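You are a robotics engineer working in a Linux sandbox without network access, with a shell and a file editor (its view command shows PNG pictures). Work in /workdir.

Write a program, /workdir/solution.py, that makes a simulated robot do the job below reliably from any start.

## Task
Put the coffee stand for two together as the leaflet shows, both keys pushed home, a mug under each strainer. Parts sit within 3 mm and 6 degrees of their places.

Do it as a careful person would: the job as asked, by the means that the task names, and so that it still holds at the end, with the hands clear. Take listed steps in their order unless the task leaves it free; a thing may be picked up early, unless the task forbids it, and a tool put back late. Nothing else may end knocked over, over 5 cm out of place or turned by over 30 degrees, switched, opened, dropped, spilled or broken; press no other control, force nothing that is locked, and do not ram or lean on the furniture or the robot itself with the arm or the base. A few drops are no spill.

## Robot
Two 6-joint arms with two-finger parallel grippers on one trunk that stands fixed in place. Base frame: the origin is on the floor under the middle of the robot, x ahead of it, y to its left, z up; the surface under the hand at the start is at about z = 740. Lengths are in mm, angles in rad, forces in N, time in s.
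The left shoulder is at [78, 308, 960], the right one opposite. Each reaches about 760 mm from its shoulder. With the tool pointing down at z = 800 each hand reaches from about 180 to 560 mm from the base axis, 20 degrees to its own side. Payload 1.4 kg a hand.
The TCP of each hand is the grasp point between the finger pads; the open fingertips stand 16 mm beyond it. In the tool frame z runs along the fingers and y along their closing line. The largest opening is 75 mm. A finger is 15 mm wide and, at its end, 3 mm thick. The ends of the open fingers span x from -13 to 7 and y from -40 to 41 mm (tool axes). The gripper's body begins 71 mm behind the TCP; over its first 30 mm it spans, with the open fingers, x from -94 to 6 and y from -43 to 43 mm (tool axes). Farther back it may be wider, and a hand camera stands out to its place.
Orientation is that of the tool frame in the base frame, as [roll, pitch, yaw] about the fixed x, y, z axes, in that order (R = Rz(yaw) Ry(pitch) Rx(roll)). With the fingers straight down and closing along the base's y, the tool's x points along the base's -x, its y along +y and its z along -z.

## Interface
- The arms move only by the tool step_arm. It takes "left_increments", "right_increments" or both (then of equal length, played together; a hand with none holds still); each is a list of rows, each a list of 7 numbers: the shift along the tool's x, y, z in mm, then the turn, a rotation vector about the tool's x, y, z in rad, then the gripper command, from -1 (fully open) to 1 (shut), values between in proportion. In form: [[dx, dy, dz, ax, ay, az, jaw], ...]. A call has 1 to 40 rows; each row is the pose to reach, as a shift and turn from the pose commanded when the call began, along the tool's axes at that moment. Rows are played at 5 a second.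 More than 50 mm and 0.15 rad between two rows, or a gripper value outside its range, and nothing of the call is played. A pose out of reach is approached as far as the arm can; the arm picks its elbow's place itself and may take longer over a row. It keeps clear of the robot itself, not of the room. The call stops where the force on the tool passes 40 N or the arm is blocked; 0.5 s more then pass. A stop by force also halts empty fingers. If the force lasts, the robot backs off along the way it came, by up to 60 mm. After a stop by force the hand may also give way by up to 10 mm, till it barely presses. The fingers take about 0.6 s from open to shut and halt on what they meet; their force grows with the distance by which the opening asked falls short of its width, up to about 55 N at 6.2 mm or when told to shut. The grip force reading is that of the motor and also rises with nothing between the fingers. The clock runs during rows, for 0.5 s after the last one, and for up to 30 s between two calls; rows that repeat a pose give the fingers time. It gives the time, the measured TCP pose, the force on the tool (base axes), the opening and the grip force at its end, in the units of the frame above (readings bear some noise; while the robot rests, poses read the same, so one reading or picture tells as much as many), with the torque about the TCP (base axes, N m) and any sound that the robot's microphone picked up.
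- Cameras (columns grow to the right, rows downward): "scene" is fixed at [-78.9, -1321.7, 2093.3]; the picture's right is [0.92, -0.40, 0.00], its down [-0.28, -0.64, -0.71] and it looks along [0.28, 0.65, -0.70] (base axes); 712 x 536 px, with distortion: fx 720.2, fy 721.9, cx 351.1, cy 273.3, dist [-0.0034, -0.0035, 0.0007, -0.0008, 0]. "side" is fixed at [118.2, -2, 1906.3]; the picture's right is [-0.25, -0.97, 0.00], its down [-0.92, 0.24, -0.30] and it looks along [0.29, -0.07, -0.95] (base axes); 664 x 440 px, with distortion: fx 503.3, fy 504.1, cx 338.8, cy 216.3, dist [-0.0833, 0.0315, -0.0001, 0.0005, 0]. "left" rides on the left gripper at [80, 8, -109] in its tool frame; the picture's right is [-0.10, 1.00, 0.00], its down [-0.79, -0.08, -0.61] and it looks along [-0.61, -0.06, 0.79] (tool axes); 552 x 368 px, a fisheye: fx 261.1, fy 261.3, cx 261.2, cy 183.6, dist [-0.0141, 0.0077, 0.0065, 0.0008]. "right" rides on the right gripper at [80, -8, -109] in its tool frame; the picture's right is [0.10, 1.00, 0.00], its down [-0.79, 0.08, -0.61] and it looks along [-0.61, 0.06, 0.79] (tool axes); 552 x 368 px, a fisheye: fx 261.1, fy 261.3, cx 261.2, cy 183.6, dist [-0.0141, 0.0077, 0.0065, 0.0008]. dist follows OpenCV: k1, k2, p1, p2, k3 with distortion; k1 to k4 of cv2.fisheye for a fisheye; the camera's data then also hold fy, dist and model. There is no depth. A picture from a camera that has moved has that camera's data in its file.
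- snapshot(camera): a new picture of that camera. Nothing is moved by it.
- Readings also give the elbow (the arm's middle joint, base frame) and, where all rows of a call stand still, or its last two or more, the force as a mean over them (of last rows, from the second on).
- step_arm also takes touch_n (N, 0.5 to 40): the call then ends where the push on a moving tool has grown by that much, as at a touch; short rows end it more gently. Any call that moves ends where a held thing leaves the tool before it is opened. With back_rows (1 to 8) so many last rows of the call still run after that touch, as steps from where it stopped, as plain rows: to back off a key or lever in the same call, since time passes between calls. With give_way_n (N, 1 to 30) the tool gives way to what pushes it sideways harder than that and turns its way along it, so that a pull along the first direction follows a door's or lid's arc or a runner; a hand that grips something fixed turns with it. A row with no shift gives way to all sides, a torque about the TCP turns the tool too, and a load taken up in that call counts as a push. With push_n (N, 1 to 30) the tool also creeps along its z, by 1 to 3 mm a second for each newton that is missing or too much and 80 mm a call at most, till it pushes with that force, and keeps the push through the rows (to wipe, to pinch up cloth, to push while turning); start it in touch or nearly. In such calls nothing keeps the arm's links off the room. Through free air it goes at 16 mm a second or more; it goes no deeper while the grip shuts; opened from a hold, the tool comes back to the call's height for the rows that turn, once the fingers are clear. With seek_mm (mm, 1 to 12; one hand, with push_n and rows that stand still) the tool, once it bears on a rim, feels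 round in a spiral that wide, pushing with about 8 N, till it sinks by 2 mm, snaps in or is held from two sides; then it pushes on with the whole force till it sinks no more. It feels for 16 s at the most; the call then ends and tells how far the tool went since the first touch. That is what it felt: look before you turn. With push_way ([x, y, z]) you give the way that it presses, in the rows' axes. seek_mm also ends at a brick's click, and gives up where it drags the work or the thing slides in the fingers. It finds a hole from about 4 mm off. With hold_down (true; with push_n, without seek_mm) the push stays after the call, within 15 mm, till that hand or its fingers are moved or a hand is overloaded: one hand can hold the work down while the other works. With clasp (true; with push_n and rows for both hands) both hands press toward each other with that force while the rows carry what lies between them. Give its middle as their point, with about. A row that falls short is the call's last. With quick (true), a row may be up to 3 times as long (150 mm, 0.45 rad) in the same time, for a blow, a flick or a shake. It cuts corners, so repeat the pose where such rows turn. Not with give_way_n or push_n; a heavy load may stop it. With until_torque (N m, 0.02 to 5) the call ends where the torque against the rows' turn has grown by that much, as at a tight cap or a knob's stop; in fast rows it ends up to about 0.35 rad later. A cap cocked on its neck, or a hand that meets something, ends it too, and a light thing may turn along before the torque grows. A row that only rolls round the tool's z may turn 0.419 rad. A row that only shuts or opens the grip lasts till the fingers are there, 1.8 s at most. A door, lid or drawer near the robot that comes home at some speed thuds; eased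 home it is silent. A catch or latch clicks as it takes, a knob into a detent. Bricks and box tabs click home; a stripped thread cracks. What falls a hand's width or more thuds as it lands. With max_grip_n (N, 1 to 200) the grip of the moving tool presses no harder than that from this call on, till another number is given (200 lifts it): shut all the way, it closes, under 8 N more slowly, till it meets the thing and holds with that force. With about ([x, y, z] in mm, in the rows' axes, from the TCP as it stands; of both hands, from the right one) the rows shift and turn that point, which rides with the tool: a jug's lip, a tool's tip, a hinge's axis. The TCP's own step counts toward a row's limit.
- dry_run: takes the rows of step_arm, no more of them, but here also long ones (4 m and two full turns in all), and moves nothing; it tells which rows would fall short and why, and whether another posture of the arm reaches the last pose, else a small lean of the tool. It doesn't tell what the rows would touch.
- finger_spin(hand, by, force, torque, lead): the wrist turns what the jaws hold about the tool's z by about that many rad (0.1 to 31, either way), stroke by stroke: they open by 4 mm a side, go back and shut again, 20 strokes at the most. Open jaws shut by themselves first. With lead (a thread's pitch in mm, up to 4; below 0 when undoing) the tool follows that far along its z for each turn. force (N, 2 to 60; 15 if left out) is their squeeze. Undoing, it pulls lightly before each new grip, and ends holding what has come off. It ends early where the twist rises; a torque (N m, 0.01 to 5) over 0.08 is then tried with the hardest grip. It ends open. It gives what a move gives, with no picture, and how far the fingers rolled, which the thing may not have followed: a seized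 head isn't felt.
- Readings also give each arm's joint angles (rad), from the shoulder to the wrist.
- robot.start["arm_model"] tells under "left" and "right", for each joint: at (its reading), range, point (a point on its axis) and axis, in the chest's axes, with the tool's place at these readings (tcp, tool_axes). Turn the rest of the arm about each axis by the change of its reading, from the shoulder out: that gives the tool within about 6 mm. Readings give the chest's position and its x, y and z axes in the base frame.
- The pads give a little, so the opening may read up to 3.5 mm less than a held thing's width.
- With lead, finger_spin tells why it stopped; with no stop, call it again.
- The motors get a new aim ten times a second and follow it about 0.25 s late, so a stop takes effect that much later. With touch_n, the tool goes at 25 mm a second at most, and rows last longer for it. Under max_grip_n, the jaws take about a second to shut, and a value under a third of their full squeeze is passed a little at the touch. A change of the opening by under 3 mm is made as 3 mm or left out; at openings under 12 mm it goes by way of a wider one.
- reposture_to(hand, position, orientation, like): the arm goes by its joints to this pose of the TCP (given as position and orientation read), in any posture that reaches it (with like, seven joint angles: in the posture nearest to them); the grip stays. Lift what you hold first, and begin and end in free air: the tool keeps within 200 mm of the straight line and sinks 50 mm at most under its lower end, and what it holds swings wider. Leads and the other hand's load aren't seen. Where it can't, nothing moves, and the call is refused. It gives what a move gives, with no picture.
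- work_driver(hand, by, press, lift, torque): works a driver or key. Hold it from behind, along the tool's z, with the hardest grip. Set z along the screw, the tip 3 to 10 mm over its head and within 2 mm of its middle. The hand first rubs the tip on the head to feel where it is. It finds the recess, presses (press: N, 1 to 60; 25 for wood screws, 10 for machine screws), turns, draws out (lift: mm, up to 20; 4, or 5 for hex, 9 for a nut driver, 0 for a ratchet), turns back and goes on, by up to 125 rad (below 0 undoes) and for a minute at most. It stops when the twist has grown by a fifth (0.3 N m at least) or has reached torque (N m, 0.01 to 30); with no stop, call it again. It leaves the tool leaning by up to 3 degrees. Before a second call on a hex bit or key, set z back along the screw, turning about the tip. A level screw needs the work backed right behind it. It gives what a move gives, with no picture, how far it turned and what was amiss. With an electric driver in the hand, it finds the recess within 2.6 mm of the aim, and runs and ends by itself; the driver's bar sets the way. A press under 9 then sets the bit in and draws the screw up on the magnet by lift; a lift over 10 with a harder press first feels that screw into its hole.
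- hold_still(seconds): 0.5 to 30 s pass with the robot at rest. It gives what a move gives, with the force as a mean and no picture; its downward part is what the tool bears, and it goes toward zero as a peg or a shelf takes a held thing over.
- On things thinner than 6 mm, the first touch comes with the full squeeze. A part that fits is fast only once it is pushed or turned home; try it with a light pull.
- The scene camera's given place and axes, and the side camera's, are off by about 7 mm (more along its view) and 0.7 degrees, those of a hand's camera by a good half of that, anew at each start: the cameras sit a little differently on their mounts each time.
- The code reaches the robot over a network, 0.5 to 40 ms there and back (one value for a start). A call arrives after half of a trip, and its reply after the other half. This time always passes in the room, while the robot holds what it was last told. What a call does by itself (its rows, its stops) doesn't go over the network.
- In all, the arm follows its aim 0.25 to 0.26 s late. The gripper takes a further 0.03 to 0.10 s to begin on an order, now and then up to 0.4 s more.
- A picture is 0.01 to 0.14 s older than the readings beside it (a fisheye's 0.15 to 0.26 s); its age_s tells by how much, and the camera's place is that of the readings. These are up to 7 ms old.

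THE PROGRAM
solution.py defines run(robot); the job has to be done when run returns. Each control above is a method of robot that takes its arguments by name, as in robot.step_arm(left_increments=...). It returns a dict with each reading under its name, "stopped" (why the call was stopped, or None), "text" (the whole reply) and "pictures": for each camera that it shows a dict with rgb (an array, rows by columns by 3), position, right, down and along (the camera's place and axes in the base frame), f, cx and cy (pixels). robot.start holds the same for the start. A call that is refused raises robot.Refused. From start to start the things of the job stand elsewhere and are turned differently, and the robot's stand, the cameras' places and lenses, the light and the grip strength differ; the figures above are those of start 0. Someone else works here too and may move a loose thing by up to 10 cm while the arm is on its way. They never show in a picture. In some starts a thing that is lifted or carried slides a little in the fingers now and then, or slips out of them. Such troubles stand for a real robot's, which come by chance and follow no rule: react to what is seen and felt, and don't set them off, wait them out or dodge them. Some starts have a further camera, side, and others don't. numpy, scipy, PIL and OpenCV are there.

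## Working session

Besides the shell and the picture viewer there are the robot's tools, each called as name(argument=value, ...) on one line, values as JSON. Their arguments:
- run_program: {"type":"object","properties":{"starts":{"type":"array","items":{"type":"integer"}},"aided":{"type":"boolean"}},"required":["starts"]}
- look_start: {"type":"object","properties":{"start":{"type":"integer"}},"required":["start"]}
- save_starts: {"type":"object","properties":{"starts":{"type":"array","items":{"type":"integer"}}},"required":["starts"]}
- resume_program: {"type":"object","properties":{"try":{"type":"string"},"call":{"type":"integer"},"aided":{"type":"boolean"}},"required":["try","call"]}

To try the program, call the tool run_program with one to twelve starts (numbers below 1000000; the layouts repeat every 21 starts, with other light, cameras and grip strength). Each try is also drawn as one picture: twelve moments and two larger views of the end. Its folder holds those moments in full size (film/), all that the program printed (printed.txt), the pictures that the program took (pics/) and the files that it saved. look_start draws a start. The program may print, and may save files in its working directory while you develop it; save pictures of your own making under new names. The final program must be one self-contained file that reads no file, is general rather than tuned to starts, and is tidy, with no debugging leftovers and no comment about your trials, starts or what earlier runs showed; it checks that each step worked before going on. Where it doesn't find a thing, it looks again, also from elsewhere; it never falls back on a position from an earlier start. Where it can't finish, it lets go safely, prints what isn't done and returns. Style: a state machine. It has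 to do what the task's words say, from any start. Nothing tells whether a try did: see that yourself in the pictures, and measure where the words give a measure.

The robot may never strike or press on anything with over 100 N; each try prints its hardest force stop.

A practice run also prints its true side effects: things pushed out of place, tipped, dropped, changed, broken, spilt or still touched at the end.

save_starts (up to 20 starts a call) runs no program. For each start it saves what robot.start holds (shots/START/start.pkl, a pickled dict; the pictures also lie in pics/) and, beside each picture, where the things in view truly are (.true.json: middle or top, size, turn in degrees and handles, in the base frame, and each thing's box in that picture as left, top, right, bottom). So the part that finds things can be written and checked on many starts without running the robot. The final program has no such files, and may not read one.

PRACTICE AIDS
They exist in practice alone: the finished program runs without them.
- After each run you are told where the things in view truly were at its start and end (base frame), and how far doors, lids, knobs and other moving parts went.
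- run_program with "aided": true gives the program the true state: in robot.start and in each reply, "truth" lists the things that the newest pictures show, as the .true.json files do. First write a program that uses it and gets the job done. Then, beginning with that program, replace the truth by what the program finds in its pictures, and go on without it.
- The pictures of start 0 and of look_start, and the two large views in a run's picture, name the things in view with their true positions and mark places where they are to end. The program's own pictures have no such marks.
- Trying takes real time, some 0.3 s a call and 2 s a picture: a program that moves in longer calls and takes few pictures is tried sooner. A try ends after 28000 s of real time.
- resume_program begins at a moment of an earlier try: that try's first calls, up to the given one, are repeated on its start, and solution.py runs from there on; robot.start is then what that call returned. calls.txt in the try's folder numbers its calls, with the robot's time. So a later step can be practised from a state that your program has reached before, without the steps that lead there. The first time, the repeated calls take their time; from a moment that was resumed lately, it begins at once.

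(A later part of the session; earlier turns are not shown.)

```bash
cd /workdir; ls; wc -l src/*; cat dev/mk.sh; cat tmp/cfg.py
```

```text
dev
pics
runs
shots
solution.py
src
src_bak1
src_bak10
src_bak11
src_bak2
src_bak3
src_bak4
src_bak5
src_bak6
src_bak7
src_bak8
src_bak9
start0
tmp
   164 src/a_geometry.py
   265 src/b_shapes.py
   130 src/c_belief.py
   305 src/d_view.py
   442 src/e_world.py
   177 src/f_parts.py
   287 src/g_plan.py
   188 src/h_arm.py
   666 src/m_machine.py
  2624 total
#!/bin/bash
# mk.sh final            -> solution.py without tail
# mk.sh [python lines]   -> solution.py with dev tail; extra lines (RESUME=..., STOP_AT=...) or @file appended
cd /workdir; cat src/[a-y]_*.py > solution.py
if [ "$1" != final ]; then cat dev/tail.py >> solution.py
for a in "$@"; do if [[ $a == @* ]]; then cat "${a:1}" >> solution.py; else echo "$a" >> solution.py; fi; done; fi
python3 -c "import ast;ast.parse(open('/workdir/solution.py').read())"
limit(1200,8)
skip('dish','mug','post','board','key','strainer')
Assembly.inspect=lambda m: m.choose
BIND_GRIP=(200,4,12)[(START//21)%3]; MOST_LEAD=130
STOP_AT=lambda m,s: time.time()-_T0>900 or s in ('bring','set_down','hand_over')
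```

```bash
cd /workdir; cat src/m_machine.py
```

```text
# -------------------------------------------------------------------------------------------- state machine

@dataclass(eq=False)
class Seat:
    """A place on the stand, in the frame of the base, with the part that is fitted there and the goes it took."""
    kind: Kind
    local: np.ndarray
    part: Thing = None
    goes: int = 0


class Assembly:
    """The state machine. Each state is a method that does one step, checks it and gives the next state."""
    PATIENCE, STAMINA = 16, 700  # the most troubles in a row, and the most steps in all

    def __init__(self, robot):
        self.robot, self.world = robot, World(robot.start)
        self.arms = {hand: Arm(robot, self.world, hand) for hand in HANDS}
        self.seats = [Seat(KINDS[name], local) for name, places in STEPS for local in places]
        self.base, self.leaflet = self.world.add("base", BASE), self.world.add("leaflet", LEAFLET)
        for seat in sorted(self.seats, key=lambda seat: -seat.kind.shape.radius * (seat.kind.name != "strainer")):
            self.world.add(seat.kind.name, seat.kind.shape)
        self.part = self.move = self.seat = self.watcher = None
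        self.avoided, self.readied, self.doubted = [], [], []
        self.inspections = {"post", "crest"}  # the steps before which the stand is looked over; None is the end
        self.troubles = self.goes = self.transfers = self.pushes = 0

    def run(self, state=None):
        state, steps = state or self.survey, 0
        while state:
            steps += 1
            try:
                state = self.enter(state if self.troubles < self.PATIENCE and steps < self.STAMINA else self.give_up)
            except Exception as trouble:  # whatever it is, the robot isn't left with a part in its hand
                print("Trouble:", trouble)
                state, self.troubles = self.recover, self.troubles + 1

    def enter(self, state):
        return state()

    # Seats.

    def open_seats(self, name=None):
        return [seat for seat in self.seats if not seat.part and name in (None, seat.kind.name)]

    def place(self, seat):
        """The pose of a seat, going by the part that bears it."""
        hosts = [other for other in self.seats if other.part and other.kind.name == seat.kind.host]
        if not hosts:
            return self.base.pose @ seat.local
        host = min(hosts, key=lambda other: apart(other.local, seat.local)[0])
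        return host.part.pose @ inverse(host.local) @ seat.local

    def misfit(self, part, goal):
        """How far a part is from a pose, in mm and degrees, leaving out the turns that don't change it."""
        angle = apart(goal @ part.kind.twins, part.pose)[1].min()
        if len(part.kind.twins) > 2:
            angle = np.degrees(np.arccos(min(1, goal[:3, Z] @ part.pose[:3, Z])))
        return length((part.pose - goal)[:3] @ [0, 0, part.shape.middle[Z], 1] * [1, 1, 0.7]), angle

    # Looking.

    def look(self, camera, fingers=False):
        """Takes a picture, learns from it, and searches it for the things that are missing."""
        world = self.world
        if camera in HANDS and not world.still:
            self.arms[camera].rest()
            world.still = True
        view = View(self.robot.snapshot(camera=camera)["pictures"][camera], world.cameras[camera])
        if fingers:
            world.observe(view, world.limbs[camera].fingers)
        view.fits = world.observe(view, [thing for thing in world.present() if thing.shape.clear])
        for thing, fit in view.fits.items():
            if thing.status == "loose":
                world.judge(view, thing, fit)
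            elif thing.status == "fitted" and thing.kind.lookalikes is ANY_WAY and view.fisheye:
                world.turn_right(view, thing, 18)
        if view.fisheye and self.sees(view, self.part) and self.part.status in ("loose", "held"):
            world.turn_right(view, self.part, 20)
        world.map_table(view)
        for thing in world.things:
            if thing.status == "missing" and (sighting := world.spot(view, thing)):
                world.adopt(view, thing, sighting)
        return view

    def sees(self, view, thing):
        return bool(view) and thing in view.fits and view.fits[thing].quality > GOOD_FIT

    def fixed_cameras(self):
        return sorted(set(self.world.cameras) - set(HANDS), reverse=True)

    def scene(self, hand, *ignored):
        limbs = self.world.limbs
        things = [thing for thing in self.world.present() if thing not in ignored and thing is not limbs[hand].held]
        scene = Scene(things, limbs[OTHER[hand]].balls(margin=ARM_MARGIN))
        if not self.world.named("rack"):
            scene.floor = TABLE + 125
        return scene

    def surroundings(self, leeway, rubbing=0):
        """The things round the part that is being worked on."""
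        scene = Scene([thing for thing in self.world.present() if thing is not self.part])
        scene.leeway, scene.rubbing = leeway, rubbing
        return scene

    def park(self, hand):
        side, self.watcher = 1 if hand == "left" else -1, None
        goal = pointing(WAIST[hand] + [140, side * 190, 60], side * 55, 20)
        if apart(self.world.limbs[hand].pose, goal)[0] > 30:
            self.arms[hand].travel(goal, self.scene(hand))

    def watch(self, hand, points, beside=None, reserved=()):
        """Brings a free hand's camera to where it shows some points well, and looks. Gives the view, or None.

        It leaves room for the other arm to take its tool to the reserved poses.
        """
        arm, scene = self.arms[hand], self.scene(hand)
        scene.balls = loft(scene.balls, *[self.world.limbs[OTHER[hand]].balls(tool, ARM_MARGIN) for tool in reserved])
        for goal in vantages(self.world, hand, scene, points, beside)[:3]:
            try:
                arm.travel(goal, self.scene(hand))
                arm.set_gap(75)
                return self.look(hand)
            except Trouble as trouble:
                print("No view:", trouble)
        return None

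    def watch_with_either(self, points, beside=None):
        for hand in sorted(HANDS, key=lambda hand: length(points.mean(0) - WAIST[hand])):
            if not self.world.limbs[hand].held:
                if not self.world.limbs[OTHER[hand]].held:
                    self.park(OTHER[hand])
                view = self.watch(hand, points, beside)
                if view:
                    return view
        return None

    def measure_held(self, share=1.0):
        """Sees how the part sits in the fingers, with the other hand's camera too if that is watching or has to."""
        part, hand = self.part, self.world.holder(self.part).hand
        self.world.loosen(part, share)
        cameras = (self.watcher, hand) if part.name == "crest" else (hand, self.watcher)
        if any([self.sees(self.look(camera), part) for camera in cameras if camera]):
            return
        self.world.loosen(part, 2.5)
        view = self.watch(OTHER[hand], part.points, self.world.cameras[hand].pose[:3, 3])
        seen = self.sees(view, part) | self.sees(self.look(hand), part)
        self.park(OTHER[hand])
        if not seen:
            raise Trouble(f"the {part.name} doesn't show well in the fingers")

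    # Planning.

    def plan(self, part):
        """Plans a part's next move. One that isn't due yet is only moved if it would be hard to take later."""
        seats = self.open_seats(part.name)
        goals = np.array([self.place(seat) for seat in seats]) @ pose(part.kind.short * unit(part.kind.entry))
        before = list(itertools.takewhile(lambda seat: seat not in seats, self.open_seats()))
        self.part, self.move, roomy = part, None, None
        for leeway, rubbing in ((0, 0), (1, 0), (1, 0.7)):
            if rubbing and (self.move or part.status == "loose"):
                break
            scene = self.surroundings(leeway, rubbing)
            planner, stops = Planner(self.world, part, scene, self.avoided), self.world.stops(part)
            scene.shapes += [(seat.kind.shape, self.place(seat)) for seat in before]
            later = Planner(self.world, part, scene, self.avoided).plan(goals, stops) if before else None
            if later and later.cost < 7 and part.status == "loose":
                return None
            self.move = planner.plan(goals, stops, stop_first=bool(before))
            if later and part.status == "loose" and not (self.move and self.move.cost < later.cost - 1):
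                return None
            cautious = part.status == "loose" or not self.transfers and part.name != "dish"
            if self.move and (self.move.ending == "seat" or cautious):
                break
            roomy = self.move = roomy or self.move
        if self.move:
            self.seat = seats[apart(goals, self.move.goal)[0].argmin()]
        return self.move

    def plan_stop(self):
        """Plans to put the held part down wherever that is easiest."""
        part, limb, stops = self.part, self.world.holder(self.part), self.world.stops(self.part)
        self.avoided.append((limb.hand, limb.grasp.tools))
        self.move, self.troubles = None, self.troubles + 1
        for rubbing in (0, 2.5, 6) if len(stops) else ():
            planner = Planner(self.world, part, self.surroundings(1, rubbing))
            costs = planner.costs(stops, (0, 0, self.world.lift(part)), np.isfinite(planner.taking))
            if np.isfinite(costs).any():
                self.move = planner.cheapest(costs, stops, "stop")
                break
        return self.move

    def tool_for(self, placed):
        """The pose of the tool that puts the held part at a pose."""
        return placed @ inverse(self.part.frame.local)

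    def goal(self, back=0.0):
        """The pose of the tool that has the held part so far from where the hand is to leave it in its seat."""
        kind, seat = self.part.kind, self.place(self.seat)
        twin = kind.twins[apart(seat @ kind.twins, self.move.goal)[1].argmin()]
        aside = {"key": shift(z=1.3 + max(0, back - 14) / 2), "strainer": shift(y=-min(5, back / 5))}
        return self.tool_for(seat @ twin @ pose((kind.short + back) * unit(kind.entry)) @ aside.get(kind.name, pose()))

    def require_room(self):
        """Makes sure that the hand can take the part into its seat as it now sits in the fingers."""
        limb, scene = self.world.holder(self.part), self.surroundings(1.8)
        tools = np.array([self.goal(), self.goal(self.part.kind.engagement + 7)])
        room = np.isfinite(posture_costs(limb.linkage, scene, tools, hand_balls(limb.hand, limb.gap))).all()
        if not room or self.misfit(self.part, self.place(self.seat))[1] > 20:
            raise Trouble(f"the {self.part.name} has shifted in the fingers")

    def sway(self, lean):
        """Takes the stand to lean lengthwise, as the play in its joints allows, by so many mm give or take as many."""
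        belief = self.world.belief
        twists = np.zeros(len(belief.mean))
        for seat in self.seats:
            if seat.part and seat.kind.snug:
                seat.part.put("fitted", seat.local, spread(0.5, 0.15), self.base.frame)
                tipping = adjoint(shift(z=20)) @ np.eye(6)[4] / (SHELF - FOOT - 27)
                sliding = adjoint(inverse(seat.local))[:, X]
                twists[seat.part.frame.slots] = tipping if seat.kind.name == "post" else sliding
        belief.mean += lean * twists
        belief.covariance += lean ** 2 * np.outer(twists, twists)

    # Taking and leaving.

    def way_out(self, hand, grasp, placed):
        """The pose from which an open hand comes in for a grasp, or to which it leaves."""
        tool, scene = placed @ grasp.tools, self.scene(hand, self.part)
        scene.leeway = 1
        cost, chosen = exit_costs(self.world.limbs[hand].linkage, scene, tool[None], grasp[None])
        return tool @ pose(EXITS[chosen[0] if np.isfinite(cost[0]) else grasp.exits.argmax()])

    def close_in(self, hand, grasp, target):
        """Comes up to a grasp on a target, looks at the part once more, and puts the open fingers round it."""
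        arm, part = self.arms[hand], self.part
        arm.set_gap(min(grasp.openings, arm.limb.gap + 0.3))
        for _ in range(3):
            expected = target()
            arm.travel(self.way_out(hand, grasp, expected), self.scene(hand))
            arm.set_gap(grasp.openings)
            seen = self.sees(self.look(hand), part) or part.status == "fitted"
            distance, angle = apart(expected, target())
            if not seen or part.status == "missing" or distance > 25 or angle > 25:
                raise Trouble(f"the {part.name} isn't where it was")
            if distance < 6 and angle < 6:
                break
        tool, start = target() @ grasp.tools, self.way_out(hand, grasp, target())
        arm.nudge(start)
        arm.glide(between(start, tool, 0.55))
        arm.settle(between(start, tool, 0.55), 1.5, way=unit((tool - start)[:3, 3]))
        arm.glide(tool, 7)
        arm.settle(tool, 1.2)

    def take(self, hand, grasp):
        """Shuts a hand on the part, which settles into the nearest grasp that suits the width that the fingers read."""
        limb, part, grasps = self.world.limbs[hand], self.part, self.part.kind.candidates
        self.close_in(hand, grasp, lambda: part.pose)
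        self.arms[hand].set_gap(0)
        (distance, angle), excess = apart(grasps.tools, grasp.tools), limb.gap - grasps.widths
        misses = np.where((excess > -5) & (excess < 7 + 0.3 * angle), distance + angle / 3 + np.abs(excess + 1), np.inf)
        if limb.gap < 1 or misses.min() > 38:
            self.leave(hand, grasp)
            part.frame.shake(spread((5, 5, 0.5), (1, 1, 8)), part.shape.middle)
            raise Trouble(f"the fingers don't hold the {part.name}")
        self.world.hold(limb, part, replace(grasps[misses.argmin()], exits=grasp.exits))
        self.world.loosen(part, misses.min() / 25)

    def leave(self, hand, grasp):
        """Opens the fingers from a grasp and draws the hand away."""
        arm = self.arms[hand]
        way_out = self.way_out(hand, grasp, arm.limb.pose @ inverse(grasp.tools))
        arm.set_gap(grasp.openings)
        arm.glide(between(arm.limb.pose, way_out, 0.4), 7)
        arm.glide(way_out, 20)

    def let_go(self, status, local, sigmas, parent=None):
        """Leaves the held part, which is then taken to be near a pose."""
        part, limb = self.part, self.world.holder(self.part)
        grasp = replace(limb.grasp, tools=inverse(part.frame.local))
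        limb.unload()
        part.put(status, local, sigmas, parent)
        if part.kind.snug:
            self.arms[limb.hand].ease_open(7)
        self.leave(limb.hand, grasp)

    def count_transfer(self):
        self.transfers += 1
        if self.transfers % 7 == 0:
            raise Trouble(f"the {self.part.name} keeps changing hands")

    def lower(self):
        """Leaves the held part at the stop that is planned."""
< truncated lines 296-368 >
...f.open_seats() else None
        if name in self.inspections:
            self.inspections.remove(name)
            return self.inspect
        if self.doubted:
            return self.reopen
        if not name:
            return None
        for part in world.named("board") + world.named("key") if name == "post" else ():
            if part.status == "loose" and part not in self.readied:
                if self.plan(part):
                    return self.fetch
                self.readied.append(part)
        parts = [part for part in world.named(name) if part.status == "loose"]
        parts.sort(key=lambda part: (part is not self.part, cdist([part.pose[:3, 3]], list(WAIST.values())).min()))
        for part in parts:
            if self.plan(part):
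                return self.fetch
        for part in parts:
            part.confirmed, part.looks = False, 0
        self.troubles += 2
        raise Trouble(f"no way to bring a {name} to its place")

    def fetch(self):
        """Takes the part and lifts it. A hard grip at a slant would make the crest bind in its holder."""
        arm, part, lift = self.arms[self.move.hand], self.part, self.world.lift(self.part)
        self.park(OTHER[arm.hand])
        part.hints, part.searches = [part.pose], 0
        self.take(arm.hand, self.move.grasp)
        askew = part.name == "crest" and arm.limb.gap > arm.limb.grasp.widths + 1
        if askew:
            arm.squeeze(BIND_GRIP)
        clear = shift(z=lift) @ arm.limb.pose
        try:
            arm.glide(clear, 9)
            arm.settle(clear, 5, part.frame.local[:3, 3])
        except HeldBack:
            self.let_go("loose", part.hints[0], spread(3, 4))
            raise
        finally:
            if askew and arm.limb.held:
                arm.squeeze(FULL_GRIP)
        return self.carry

    def carry(self):
        """Sees how the part sits in the fingers, and plans from there."""
        self.measure_held()
        if not self.plan(self.part) and not self.plan_stop():
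            raise Trouble(f"no way on with the {self.part.name}")
        return {"seat": self.bring, "stop": self.set_down, "hand": self.hand_over}[self.move.ending]

    def set_down(self):
        """Puts the part down at a stop, to take it anew."""
        part = self.part
        self.count_transfer()
        self.lower()
        self.look(self.move.hand)
        due = part.name == self.open_seats()[0].kind.name
        return self.fetch if due and part.status == "loose" and self.plan(part) else self.choose

    def hand_over(self):
        """Passes the part to the other hand."""
        move, part = self.move, self.part
        giver, taker = self.arms[move.hand], self.arms[OTHER[move.hand]]
        self.count_transfer()
        self.park(taker.hand)
        giver.travel(move.goal @ move.grasp.tools, self.scene(giver.hand))
        giver.settle(move.goal @ move.grasp.tools, 3)
        self.measure_held()
        self.take(taker.hand, move.taker)
        self.leave(giver.hand, move.grasp)
        self.park(giver.hand)
        return self.carry

    def bring(self):
        """Brings the part up to its seat, and the other hand's camera to where it shows the two from another side."""
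        arm, part = self.arms[self.move.hand], self.part
        entry = length(part.kind.entry)
        self.park(OTHER[arm.hand])
        standoffs = [self.goal(back) for back in (entry + 8, entry, part.kind.engagement + 7)]
        arm.travel(arm.first_in_reach(*standoffs), self.scene(arm.hand))
        arm.settle(arm.first_in_reach(*standoffs[1:]), 2)
        self.measure_held()
        way = -part.pose[:3, :3] @ unit(part.kind.entry)
        nose = part.points[part.points @ way > (part.points @ way).max() - (22 if part.kind.snug else 99)]
        if part.name != "dish":
            points, reserved = loft(nose, nose + 0.4 * entry * way), (self.goal(), self.goal(entry / 2))
            self.world.loosen(part, part.kind.snug)
            if self.watch(OTHER[arm.hand], points, arm.limb.camera.pose[:3, 3], reserved):
                self.watcher = OTHER[arm.hand]
        self.goes = 0
        self.require_room()
        return self.line_up

    def line_up(self):
        """Holds the part just before the rim of its seat, and measures both again."""
        arm, part = self.arms[self.move.hand], self.part
        before = self.goal(part.kind.engagement + 7)
        arm.glide(before, 8)
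        arm.settle(before, 1.8, part.frame.local[:3, 3])
        self.goes += 1
        if self.goes > 6:
            raise Trouble(f"the {part.name} doesn't go into its seat")
        if self.watcher or self.goes > 1:
            self.measure_held(0.4)
            self.require_room()
        return self.insert

    def insert(self):
        """Presses the part gently into its seat. If it lands on the rim, or askew, it is lined up anew."""
        arm, part, kind = self.arms[self.move.hand], self.part, self.part.kind
        way = -self.place(self.seat)[:3, :3] @ unit(kind.entry)
        aside = np.cross(way, RANDOM.normal(size=3)) * 0.6 * (kind.snug and self.goes > 2)
        nose = carry(part.frame.local, [-24 * unit(kind.entry) * bool(kind.short)])[0]
        gates, guided = ((kind.engagement,), kind.engagement - 5) if kind.snug else ((kind.engagement, 0), -np.inf)
        if kind.name == "strainer":
            arm.glide(self.goal(14), 6)
        lead = 10 + min(self.goes, 4) * kind.snug + (not kind.snug)
        rocking = kind.snug * (0.3 if kind.name == "board" else 1.3)
        short = arm.press(pose(aside) @ self.goal(), way, nose, gates, guided, -5 * kind.snug, lead, rocking)
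        if short > (5 if kind.short else 3):
            self.base.frame.shake(spread((0.5, 0.5, 0), (0, 0, 0.2)))
            return self.line_up
        if kind.short:
            return self.feed
        self.measure_held(0.4)
        goal = self.goal() @ part.frame.local
        distance, angle = self.misfit(part, pose(0.5 * way * ((part.pose - goal)[:3, 3] @ way)) @ goal)
        limits = (6, 6) if kind.snug else (1.3 + 0.2 * self.goes + 0.6 * (kind.name == "dish"), 2.5 + 0.4 * self.goes)
        return self.release if distance < limits[0] and angle < limits[1] else self.line_up

    def feed(self):
        """A key that rubs makes the stand lean away. Feeds it on by as much, and lets the stand come upright again."""
        arm, part, upright = self.arms[self.move.hand], self.part, self.place(self.seat)
        way = upright[:3, X]
        try:
            for go in range(3):
                self.sway(4 * self.seat.local[X, X])
                self.measure_held(0.4)
                lean = (self.place(self.seat) - upright)[:3, 3] @ way
                lack = (self.place(self.seat) - part.pose)[:3, 3] @ way - part.kind.short
                distance, angle = self.misfit(part, upright @ shift(lean - lack - part.kind.short))
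                if go == 2 or not -2 < lack < 9:
                    break
                arm.press(pose(lack * way) @ arm.limb.pose, way, (0, 0, 0), guided=np.inf, lead=10 + min(self.goes, 4))
        finally:
            self.sway(0)
        if lean > 3:
            arm.glide(pose((1 - lean) * way) @ arm.limb.pose, 3)
        return self.release if lack < min(self.goes, 4) and distance < 6 and angle < 7 else self.line_up

    def release(self):
        """Lets go of the part in its seat. It may sink the rest of the way; if it isn't guided, it settles flat."""
        part = self.part
        sink = (self.place(self.seat) - part.pose)[Z, 3] / 2
        placed = shift(z=sink) @ part.pose
        play = spread((4 if part.kind.short else 1.5, 1.5, max(1.5, -sink)), 2)
        if not part.kind.snug:
            middle = shift(z=part.shape.middle[Z])
            seat = self.place(self.seat) @ middle
            placed = seat @ from_twist(to_twist(inverse(seat) @ placed @ middle) * [1, 1, 0, 0, 0, 1]) @ inverse(middle)
            play = spread((1.5, 1.5, 0.5), (0.5, 0.5, 4))
        self.seat.goes += 1
        self.inspections.add(None)
        self.let_go("fitted", inverse(self.base.pose) @ placed, play, self.base.frame)
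        self.base.frame.shake(spread((1, 1, 0), (0, 0, 0.4)))
        return self.check

    def drive(self):
        """Pushes a key home by pinching its head against the tenon, which leaves the stand where it is."""
        part, seat, scene, options = self.part, self.seat, self.surroundings(1), []
        seat.goes += 1
        for hand in HANDS:
            linkage, costs = self.world.limbs[hand].linkage, KEY_PINCHES.costs
            for grasps in (KEY_REACHES, KEY_PINCHES):
                tools = self.place(seat) @ grasps.tools
                costs = costs + np.maximum(posture_costs(linkage, scene, tools, hand_balls(hand, grasps.openings)),
                                           exit_costs(linkage, scene, tools, grasps)[0])
            options.append((costs.min(), hand, costs.argmin()))
        cost, hand, best = min(options)
        if not np.isfinite(cost):
            raise Trouble("no way to push the key home")
        arm, self.move, rise = self.arms[hand], Move(cost, hand, KEY_PINCHES[best], "seat", self.place(seat)), 0
        self.park(OTHER[hand])
        reach, pinch = KEY_REACHES[best], KEY_PINCHES[best]
        for _ in range(3):
            self.close_in(hand, reach, lambda: self.place(seat) @ shift(z=rise))
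            arm.close_during(inverse(reach.tools) @ pinch.tools, pinch.widths + 9)
            arm.settle(self.place(seat) @ shift(z=rise) @ pinch.tools, 1.2)
            out = arm.pinch(pinch.widths + 1.5) - pinch.widths
            self.leave(hand, replace(pinch, openings=np.clip(out + 46, 46, 75)))
            if out > -5:
                part.put("fitted", seat.local @ shift(x=-max(0, out)), spread((3, 0.5, 0.5), 1), self.base.frame)
            if -5 < out < 1.5:
                break
            rise += 2 * np.sign(out)
        self.pushes += 1
        if self.pushes < 12:
            self.doubted += [other for other in self.seats
                             if other.part and other.kind.short and other not in self.doubted]
        return self.check

    def check(self):
        """Measures how the part sits, from two sides unless its seat guides it, and has it redone if need be."""
        def within(*limits):
            return (self.misfit(part, self.place(seat)) < np.array(limits)).all()

        part, seat = self.part, self.seat
        allowed = np.maximum((part.kind.allowance, 4.2), (2.8, 5.5) if seat.goes > 2 + bool(part.kind.short) else 0)
        view, sights = self.look(self.move.hand if self.move else "left"), 0
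        for _ in range(3):
            sights += self.sees(view, part)
            if sights >= 2 - part.kind.snug and (within(*allowed) or part.kind.short and not within(6, 180)):
                break
            if not within(*allowed):
                part.frame.shake(spread((1, 1, 0.3), (0.3, 0.3, 2)), part.shape.middle)
            view = self.watch_with_either(part.points, view.frame.pose[:3, 3] if view else None)
        if not sights:
            part.lose(*self.place(seat) @ pose(np.outer([0, 0.5, 1], part.kind.entry) * bool(part.kind.short)))
            part.dropped = True
            raise Trouble(f"the {part.name} isn't in its seat")
        if not within(*allowed):
            if part.kind.short and within(30, 15):
                self.troubles += 1
                return self.drive
            part.status = "loose"
            raise Trouble(f"the {part.name} sits badly")
        if part.kind.snug:
            part.put("fitted", seat.local, spread(0.5, 0.15), self.base.frame)
        seat.part, seat.goes, self.avoided, self.troubles, self.transfers = part, 0, [], 0, 0
        return self.choose

    def recover(self):
        """After a trouble: goes on with a part that is still in the fingers, or else looks for it anew."""
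        part, limb = self.part, self.world.holder(self.part) if self.part else None
        if self.move:
            self.avoided.append((self.move.hand, self.move.grasp.tools))
        if limb and self.arms[limb.hand].grips():
            return self.carry
        if limb:
            limb.unload()
            below = shift(z=TABLE + 20 - part.points[:, Z].mean()) @ part.pose
            part.lose(below, *part.hints, *[self.place(seat) for seat in self.open_seats(part.name)])
            part.dropped = True
        elif part and part.status == "fitted" and not self.seat.part:
            return self.check
        elif part and part.status == "loose":
            part.confirmed, part.looks, part.evidence = False, 0, 0
        return self.choose if self.world.named("rack") else self.survey

    def inspect(self):
        """Looks the stand over from both sides. The keys, which slide easily, and what has shifted are checked anew.

        Parts that later ones have built in or hidden are left alone.
        """
        done = [seat for seat in self.seats if seat.part]
        within_reach = ("mug",) if self.open_seats("board") else ("key", "crest", "strainer")
        for seat in done:
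            seat.part.frame.shake(spread(0.5, 0.3) if seat.kind.snug else spread((1.5, 1.5, 0.5), (0.7, 0.7, 2)))
        for hand in HANDS:
            self.watch(hand, loft(*[seat.part.points for seat in done]))
            self.park(hand)
        for seat in done:
            distance, angle = self.misfit(seat.part, self.place(seat))
            if seat.kind.name in within_reach:
                if distance > min(2.8, seat.kind.allowance + 0.2) or angle > 5 or seat.kind.short:
                    self.doubted.append(seat)
            elif not self.open_seats() and (distance > 3.5 + 1.5 * (seat.kind.name == "dish") or angle > 7):
                print(f"Not done: a {seat.kind.name} is {distance:.0f} mm and {angle:.0f} degrees from its place.")
        return self.choose

    def reopen(self):
        """Takes up a seat again, to see how its part sits now."""
        self.seat, self.move = self.doubted.pop(0), None
        self.part, self.seat.part = self.seat.part, None
        self.part.frame.shake(spread((2.5, 0.5, 0.5), 1))
        return self.check

    def give_up(self):
        """Puts down what a hand holds, draws the hands back, and tells what is left to do."""
        for step in (self.put_away, *[partial(self.park, hand) for hand in HANDS]):
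            try:
                step()
            except Exception as trouble:
                print("Trouble:", trouble)
        print("Not done:", ", ".join(seat.kind.name for seat in self.open_seats()))
        return None

    def put_away(self):
        limb = self.part and self.world.holder(self.part)
        if limb and self.plan_stop():
            self.lower()
        elif limb:
            self.arms[limb.hand].press(pose([0, 0, TABLE - limb.pose[Z, 3]]) @ limb.pose, DOWN, (0, 0, 0))
            self.let_go("loose", self.part.pose, spread(5, 5))


def run(robot):
    Assembly(robot).run()
```

```bash
cd /workdir; sed -n 294,372p src/m_machine.py; cat src/f_parts.py
```

```text
    def lower(self):
        """Leaves the held part at the stop that is planned."""
        arm, part, goal = self.arms[self.move.hand], self.part, self.move.goal
        lift = self.world.lift(part)
        self.park(OTHER[arm.hand])
        arm.travel(arm.first_in_reach(*shift(z=[lift + 8, lift]) @ self.tool_for(goal)), self.scene(arm.hand))
        self.measure_held()
        arm.settle(shift(z=lift) @ self.tool_for(goal), 1.5)
        arm.glide(shift(z=20 if part.name == "crest" else 11) @ self.tool_for(goal))
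        if arm.press(self.tool_for(goal), DOWN, part.frame.local[:3, 3]) > (12 if part.name == "strainer" else 8):
            arm.glide(shift(z=lift) @ self.tool_for(goal))
            raise Trouble(f"the {part.name} meets something on its way down")
        self.let_go("loose", goal, spread((3, 3, 0.5), (0.5, 0.5, 4)))
        if goal[Z, :3] @ part.kind.rests[0][Z, :3] > 0.9:
            part.dropped = False

    # States.

    def survey(self):
        """Finds the things with the fixed cameras, and relates the hands' cameras to them."""
        for hand in HANDS:
            self.park(hand)
        for camera in self.fixed_cameras():
            self.look(camera)
        middle = np.mean([thing.pose[:3, 3] for thing in self.world.present()] or [(500, 0, TABLE)], 0)
        for hand in HANDS:
            toward = middle - WAIST[hand]
            yaw = np.degrees(np.arctan2(toward[Y], toward[X]))
            for swing, roll in ((0, 0), (-20 * np.sign(yaw), 60 * np.sign(yaw))):
                goal = pose(WAIST[hand]) @ turn(Z, yaw + swing) @ pointing((290, 0, 10), 0, 0, roll)
                self.arms[hand].travel(goal, self.scene(hand))
                self.look(hand, fingers=True)
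            self.park(hand)
        return self.locate

    def locate(self):
        """Looks from ever new places until every thing is found and has been seen from near by."""
        world, visited, view = self.world, [np.zeros(3)], None
        self.troubles += 1
        overviews = itertools.cycle([None, *self.fixed_cameras(), None, None, None])
        for _ in range(60):
            if world.doubtful():
                thing = world.doubtful()[0]
                beside = view.frame.pose[:3, 3] if self.sees(view, thing) else None
                thing.looks += 1
                view = self.watch_with_either(thing.points, beside if thing.dropped or thing.looks > 1 else None)
                if thing.status == "loose" and thing.looks > 2:
                    thing.confirmed = self.sees(view, thing)
                    if not thing.confirmed:
                        thing.lose()
            elif world.missing() and (camera := next(overviews)):
                self.look(camera)
            elif world.missing():
                visited.append(world.likely_spot(visited))
                again = view and length(visited[-1] - visited[-2]) < 30
                view = self.watch_with_either(visited[-1][None], view.frame.pose[:3, 3] if again else None)
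            else:
                if not world.named("rack"):
                    world.add_fixtures()
                return self.choose
        print("Not found:", ", ".join(thing.name for thing in world.missing()))
        return self.give_up

    def choose(self):
        """Picks the next part in the leaflet's order and plans its first move."""
        world = self.world
        for hand in HANDS:
            self.park(hand)
        for camera in self.fixed_cameras():
            self.look(camera)
            if not world.missing():
                break
        if world.missing() or world.doubtful():
            return self.locate
        name = self.open_seats()[0].kind.name if self.open_seats() else None
        if name in self.inspections:
            self.inspections.remove(name)
            return self.inspect
        if self.doubted:


# ---------------------------------------------------------------------------------------------------- parts

@dataclass
class Grasps:
    """Poses of the tool in a part's frame. Each has the width that it holds, the opening to come with, a cost,
    and for each of the EXITS whether the open hand gets clear of the part that way."""
    tools: np.ndarray
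    widths: np.ndarray
    openings: np.ndarray
    costs: np.ndarray
    exits: np.ndarray

    def __getitem__(self, chosen):
        return Grasps(*(values[chosen] for values in vars(self).values()))

    def __add__(self, other):
        return Grasps(*map(np.concatenate, zip(vars(self).values(), vars(other).values())))

    def __len__(self):
        return len(self.tools)


EXITS = np.array([rotation(Y, np.radians(angle))[:, Z] * -way for way in (58, 38) for angle in (0, 35, 70, -35)])


def pinches(frames, width, opening, cost=0.0, depths=(0,), tilts=np.arange(0, 360, 5)):
    """Grasps that close along the y axes of some frames, from all round, with their middles so far along the pads."""
    tilt, roll, depth = grid(tilts, (0, 180), depths)
    tools = flat(flat(frames)[:, None] @ (turn(Y, tilt) @ turn(Z, roll) @ shift(1.5, 0, -depth)))
    costs = np.add.outer(np.broadcast_to(cost, len(flat(frames))), 0.06 * (depth - min(depths))).ravel()
    ones = np.ones(len(tools))
    return Grasps(tools, width * ones, opening * ones, costs, np.ones((len(tools), len(EXITS)), bool))


def keeping_off(shape, least, grasps):
    """Those grasps in which the shut hand leaves a shape at least so much room."""
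    balls = place_balls(grasps.tools, hand_balls("left", grasps.widths))
    return grasps[(shape.distance(balls[..., :3]) - balls[..., 3]).min(1) > least]


def board_pinches(height, depths, cost):
    """Grasps of the top board: between its holes, at its ends, and beside its holes."""
    return (pinches(shift(z=height) @ CROSSWISE, 40, 60, cost, depths)
            + pinches(shift(ENDS * 125.5, 0, height) @ CROSSWISE, 65, 75, cost + 1.5, depths)
            + pinches(shift(*grid(ENDS * CUP_X, ENDS * 46, [height])), 18, 42, cost + 1.5, depths))


@dataclass(eq=False)
class Kind:
    """A kind of part."""
    name: str
    shape: Shape
    mass: float              # in kg
    rests: np.ndarray        # how it may lie over the table's top; the usual way comes first
    twins: np.ndarray        # the turns that leave it the same
    lookalikes: np.ndarray   # the turns that leave it nearly the same
    entry: tuple             # where it sets out for its seat, in its own frame
    engagement: float        # how far it still has to go when it meets the seat's rim
    candidates: Grasps
    snug: bool = False       # whether its seat guides it
    host: str = "base"       # the part that its seat goes by
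    short: float = 0         # how far from home the fingers have to leave it
    allowance: float = 3     # how far from its place it may be measured
    falls: tuple = ()        # stacks of turns with which it may land when it is dropped
    upsets: tuple = ()       # the turns that are then hard to tell from one another

    @cached_property
    def landings(self):
        """How it may lie over the table's top after a drop."""
        turns = np.concatenate([SAME[:0], *map(flat, self.falls)])
        return loft(self.rests, shift(z=-carry(turns, self.shape.corners)[..., Z].min(1)) @ turns)

    @cached_property
    def grasps(self):
        return self.free(self.candidates)

    def free(self, candidates):
        """Those grasps whose open hand can come in clear of the part."""
        def clear(grasps, offset, least):
            balls = place_balls(grasps.tools @ pose(offset), hand_balls("left", grasps.openings))
            room = self.shape.distance(balls[..., :3]) - balls[..., 3]
            return (room.min(1) > least) & (room[:, len(FINGER_BALLS):].min(1) > 8)

        kept = []
        for some in np.array_split(np.arange(len(candidates)), len(candidates) // 500 + 1):
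            grasps = candidates[some]
            grasps = grasps[clear(grasps, (0, 0, 0), 1.8)]
            for index, way in enumerate(EXITS):
                for share, least in ((1, 10), (0.2, 1.8), (0.5, 1.8)):
                    left = np.flatnonzero(grasps.exits[:, index])
                    grasps.exits[left, index] = clear(grasps[left], share * way, least)
            kept.append(grasps[grasps.exits.any(1)])
        return sum(kept[1:], kept[0])

    def slanted(self, count):
        """Random grasps that meet narrow places at a slant. A light part turns into line as the fingers shut."""
        grasps = self.candidates[RANDOM.choice(np.flatnonzero(self.candidates.widths < 23), count)]
        steps = RANDOM.uniform(-1, 1, (count, 6)) * spread((3, 0, 3), (36, 5, 36))
        slants = np.degrees(length(steps[:, 3:]))
        return replace(grasps, tools=grasps.tools @ shift(z=12) @ from_twist(steps) @ shift(z=-12.5),
                       openings=grasps.widths + 16 + 0.4 * slants, costs=grasps.costs + 1 + slants / 8)


ALL_ROUND = turn(Z, np.arange(0, 360, 15))
BOTH_WAYS = turn(Z, [0, 180])
CROSSWISE = turn(Z, 90)
FROM_ABOVE = np.arange(120, 241, 5)
POST_HOLDS = np.arange(40, 190, 24)
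CREST_HOLDS = shift([0, -20, 20, -32, 32], 0, [54, 48, 48, 34, 34])
GRIP_HOLDS = shift(0, [-60, -72], 83.3)[:, None] @ turn(Y, np.arange(0, 180, 10)) @ CROSSWISE
ENDS = np.array(SIDES)
SAME = pose()[None]
ANY_WAY = turn(Z, np.arange(0, 360, 5))
OVER = turn(X, 180)
KINDS = {kind.name: kind for kind in (
    Kind("dish", DISH, 0.06, rests=SAME, twins=ALL_ROUND, lookalikes=SAME, entry=(0, 0, 22), engagement=5,
         candidates=pinches(shift(z=14) @ ALL_ROUND[:12], 70, 75, 0, (8, 12))
         + pinches(ALL_ROUND @ shift(0, 33, 13), 4, 26, 1.5, (10,), FROM_ABOVE)
         + pinches(ALL_ROUND @ shift(0, 33, 14.3), 4, 24, 2.5, (13,), FROM_ABOVE)
         + pinches(shift(z=5) @ ALL_ROUND[:12], 69, 75, 3, (8,), np.arange(-40, 41, 10)),
         falls=(OVER,), upsets=(shift(z=16) @ OVER,)),
    Kind("mug", MUG, 0.08, rests=SAME, twins=SAME, lookalikes=ANY_WAY, entry=(0, 0, 30), engagement=12,
         candidates=keeping_off(Shape("blue", MUG_HANDLE), 4,
                                pinches(shift(z=[38, 50])[:, None] @ ALL_ROUND[:12], 56, 74)
                                + pinches(shift(z=38) @ ALL_ROUND[:12], 56, 74, 1.5, (9,), np.arange(0, 360, 10))
                                + pinches(ALL_ROUND @ shift(0, 26.5, 56), 4, 26, 1.5, (6,), FROM_ABOVE)
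                                + pinches(ALL_ROUND[::2] @ shift(26, 0, 31) @ turn(X, 90), 62, 75, 4, (0,),
                                          np.arange(230, 311, 10))),
         allowance=2.1, falls=(turn(Y, 90) @ turn(Z, [-58, 58, 100, -100, 180]), OVER), upsets=(shift(z=62) @ OVER,)),
    Kind("post", POST, 0.12, rests=shift(z=9) @ turn(Y, [-90]), twins=BOTH_WAYS,
         lookalikes=shift(z=[0, 215, 234]) @ turn(X, [0, 180, 180]), entry=(0, 0, 36), engagement=20,
         candidates=pinches(shift(z=POST_HOLDS), 50, 68, np.abs(POST_HOLDS - 112) / 120, (10, 13))
         + pinches(shift(z=POST_HOLDS) @ CROSSWISE, 18, 45, np.abs(POST_HOLDS - 112) / 120),
         snug=True, falls=(turn(X, 90),)),
    Kind("board", BOARD, 0.18, rests=shift(z=[0, 12]), twins=SAME, lookalikes=BOTH_WAYS, entry=(0, 0, 55),
         engagement=39, candidates=board_pinches(7, (4, 8, 13), 0) + board_pinches(9.5, (13,), 1.2), snug=True),
    Kind("key", KEY, 0.01, rests=SAME, twins=SAME, lookalikes=BOTH_WAYS, entry=(-27, 0, 0), engagement=13,
         candidates=pinches(shift([-16, -20], 0, 12), 18, 36, [0, 0.2], (6, 10))
         + pinches(shift(-16, 0, 12) @ turn(Z, [-42, 42]), 24, 42, 1.5, (6, 10))
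         + pinches(shift(-15, 0, 15) @ turn(Z, [-56, -30, 30, 56]), 24, 40, 2.5, (11,), FROM_ABOVE)
         + pinches(shift(z=5) @ CROSSWISE, 48, 66, 2, (12, 14))
         + pinches(shift(-16, 0, 10) @ turn(X, 90), 20, 38, 2, (8, 11))
         + keeping_off(KEY, -1, pinches(shift(4, 0, 7), 8, 28, 0.7, (10, 13))),
         snug=True, host="post", short=17, allowance=1.8, falls=(turn(X, [90, 180, 270]), turn(Y, -90)),
         upsets=tuple(shift(z=10) @ turn(X, [90, 180, 270]) @ shift(z=-10))),
    Kind("crest", CREST, 0.02, rests=shift(z=[4]), twins=BOTH_WAYS, lookalikes=SAME, entry=(0, 0, 25), engagement=12,
         candidates=pinches(CREST_HOLDS, 8, 30, [0, 0.2, 0.2, 0.5, 0.5], (0, 7))
         + pinches(shift(z=32) @ turn(X, 90), 64, 75, 3, (12.5, 14)),
         snug=True, host="board", falls=(turn(X, 90),)),
    Kind("strainer", STRAINER, 0.03, rests=shift(z=[27]), twins=SAME, lookalikes=ANY_WAY, entry=(0, 0, 82),
         engagement=40,
         candidates=keeping_off(STRAINER, -1, pinches(GRIP_HOLDS, 14, 36, 0, (6,), np.arange(0, 360, 10))
                                + pinches(GRIP_HOLDS[1], 14, 36, 2, (12.5,), np.arange(0, 360, 10))
                                + pinches(shift(z=36) @ ALL_ROUND[:12:2], 57, 75, 5, (6,), np.arange(-100, 101, 10))),
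         host="board", allowance=2.5, falls=(turn(Y, 69) @ turn(Z, [28, 152]), turn(X, 189.5))))}

# In the frame of a key's seat: pinches of its head against the tenon. They lean, so that the inner fingertip is
# over the blade and the outer one low on the head. They begin wide open and farther out, so that the inner finger
# stays by the tenon while the outer one pushes.
PINCH_LINE = shift(6, 0, 22.5) @ turn(Y, -9)
KEY_PINCHES = pinches(PINCH_LINE @ shift(-15) @ CROSSWISE, 30.7, 46, 0, (13,), np.arange(100, 261, 10))
KEY_PINCHES.costs += 2 * (1 + KEY_PINCHES.tools[:, Z, Z])
KEY_REACHES = replace(KEY_PINCHES, tools=pose(-17.5 * PINCH_LINE[:3, X]) @ KEY_PINCHES.tools,
                      openings=np.full(len(KEY_PINCHES), 75.0))

# The leaflet's steps: each part's seat in the frame of the base, whose y axis points to the back.
FOOT, SHELF = 13.0, 222.0
STEPS = (
    ("dish", shift(ENDS * CUP_X, 0, 28)),
    ("mug", shift(ENDS * CUP_X, 0, 32.5) @ turn(Z, -90)),
    ("post", shift(ENDS * POST_X, 0, FOOT)),
    ("board", shift(z=[SHELF - 14])),
    ("key", BOTH_WAYS @ shift(-POST_X, 0, SHELF)),
    ("crest", shift(0, [CREST_Y], SHELF - 12)),
    ("strainer", shift(ENDS * CUP_X, 0, SHELF - 70)))
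```

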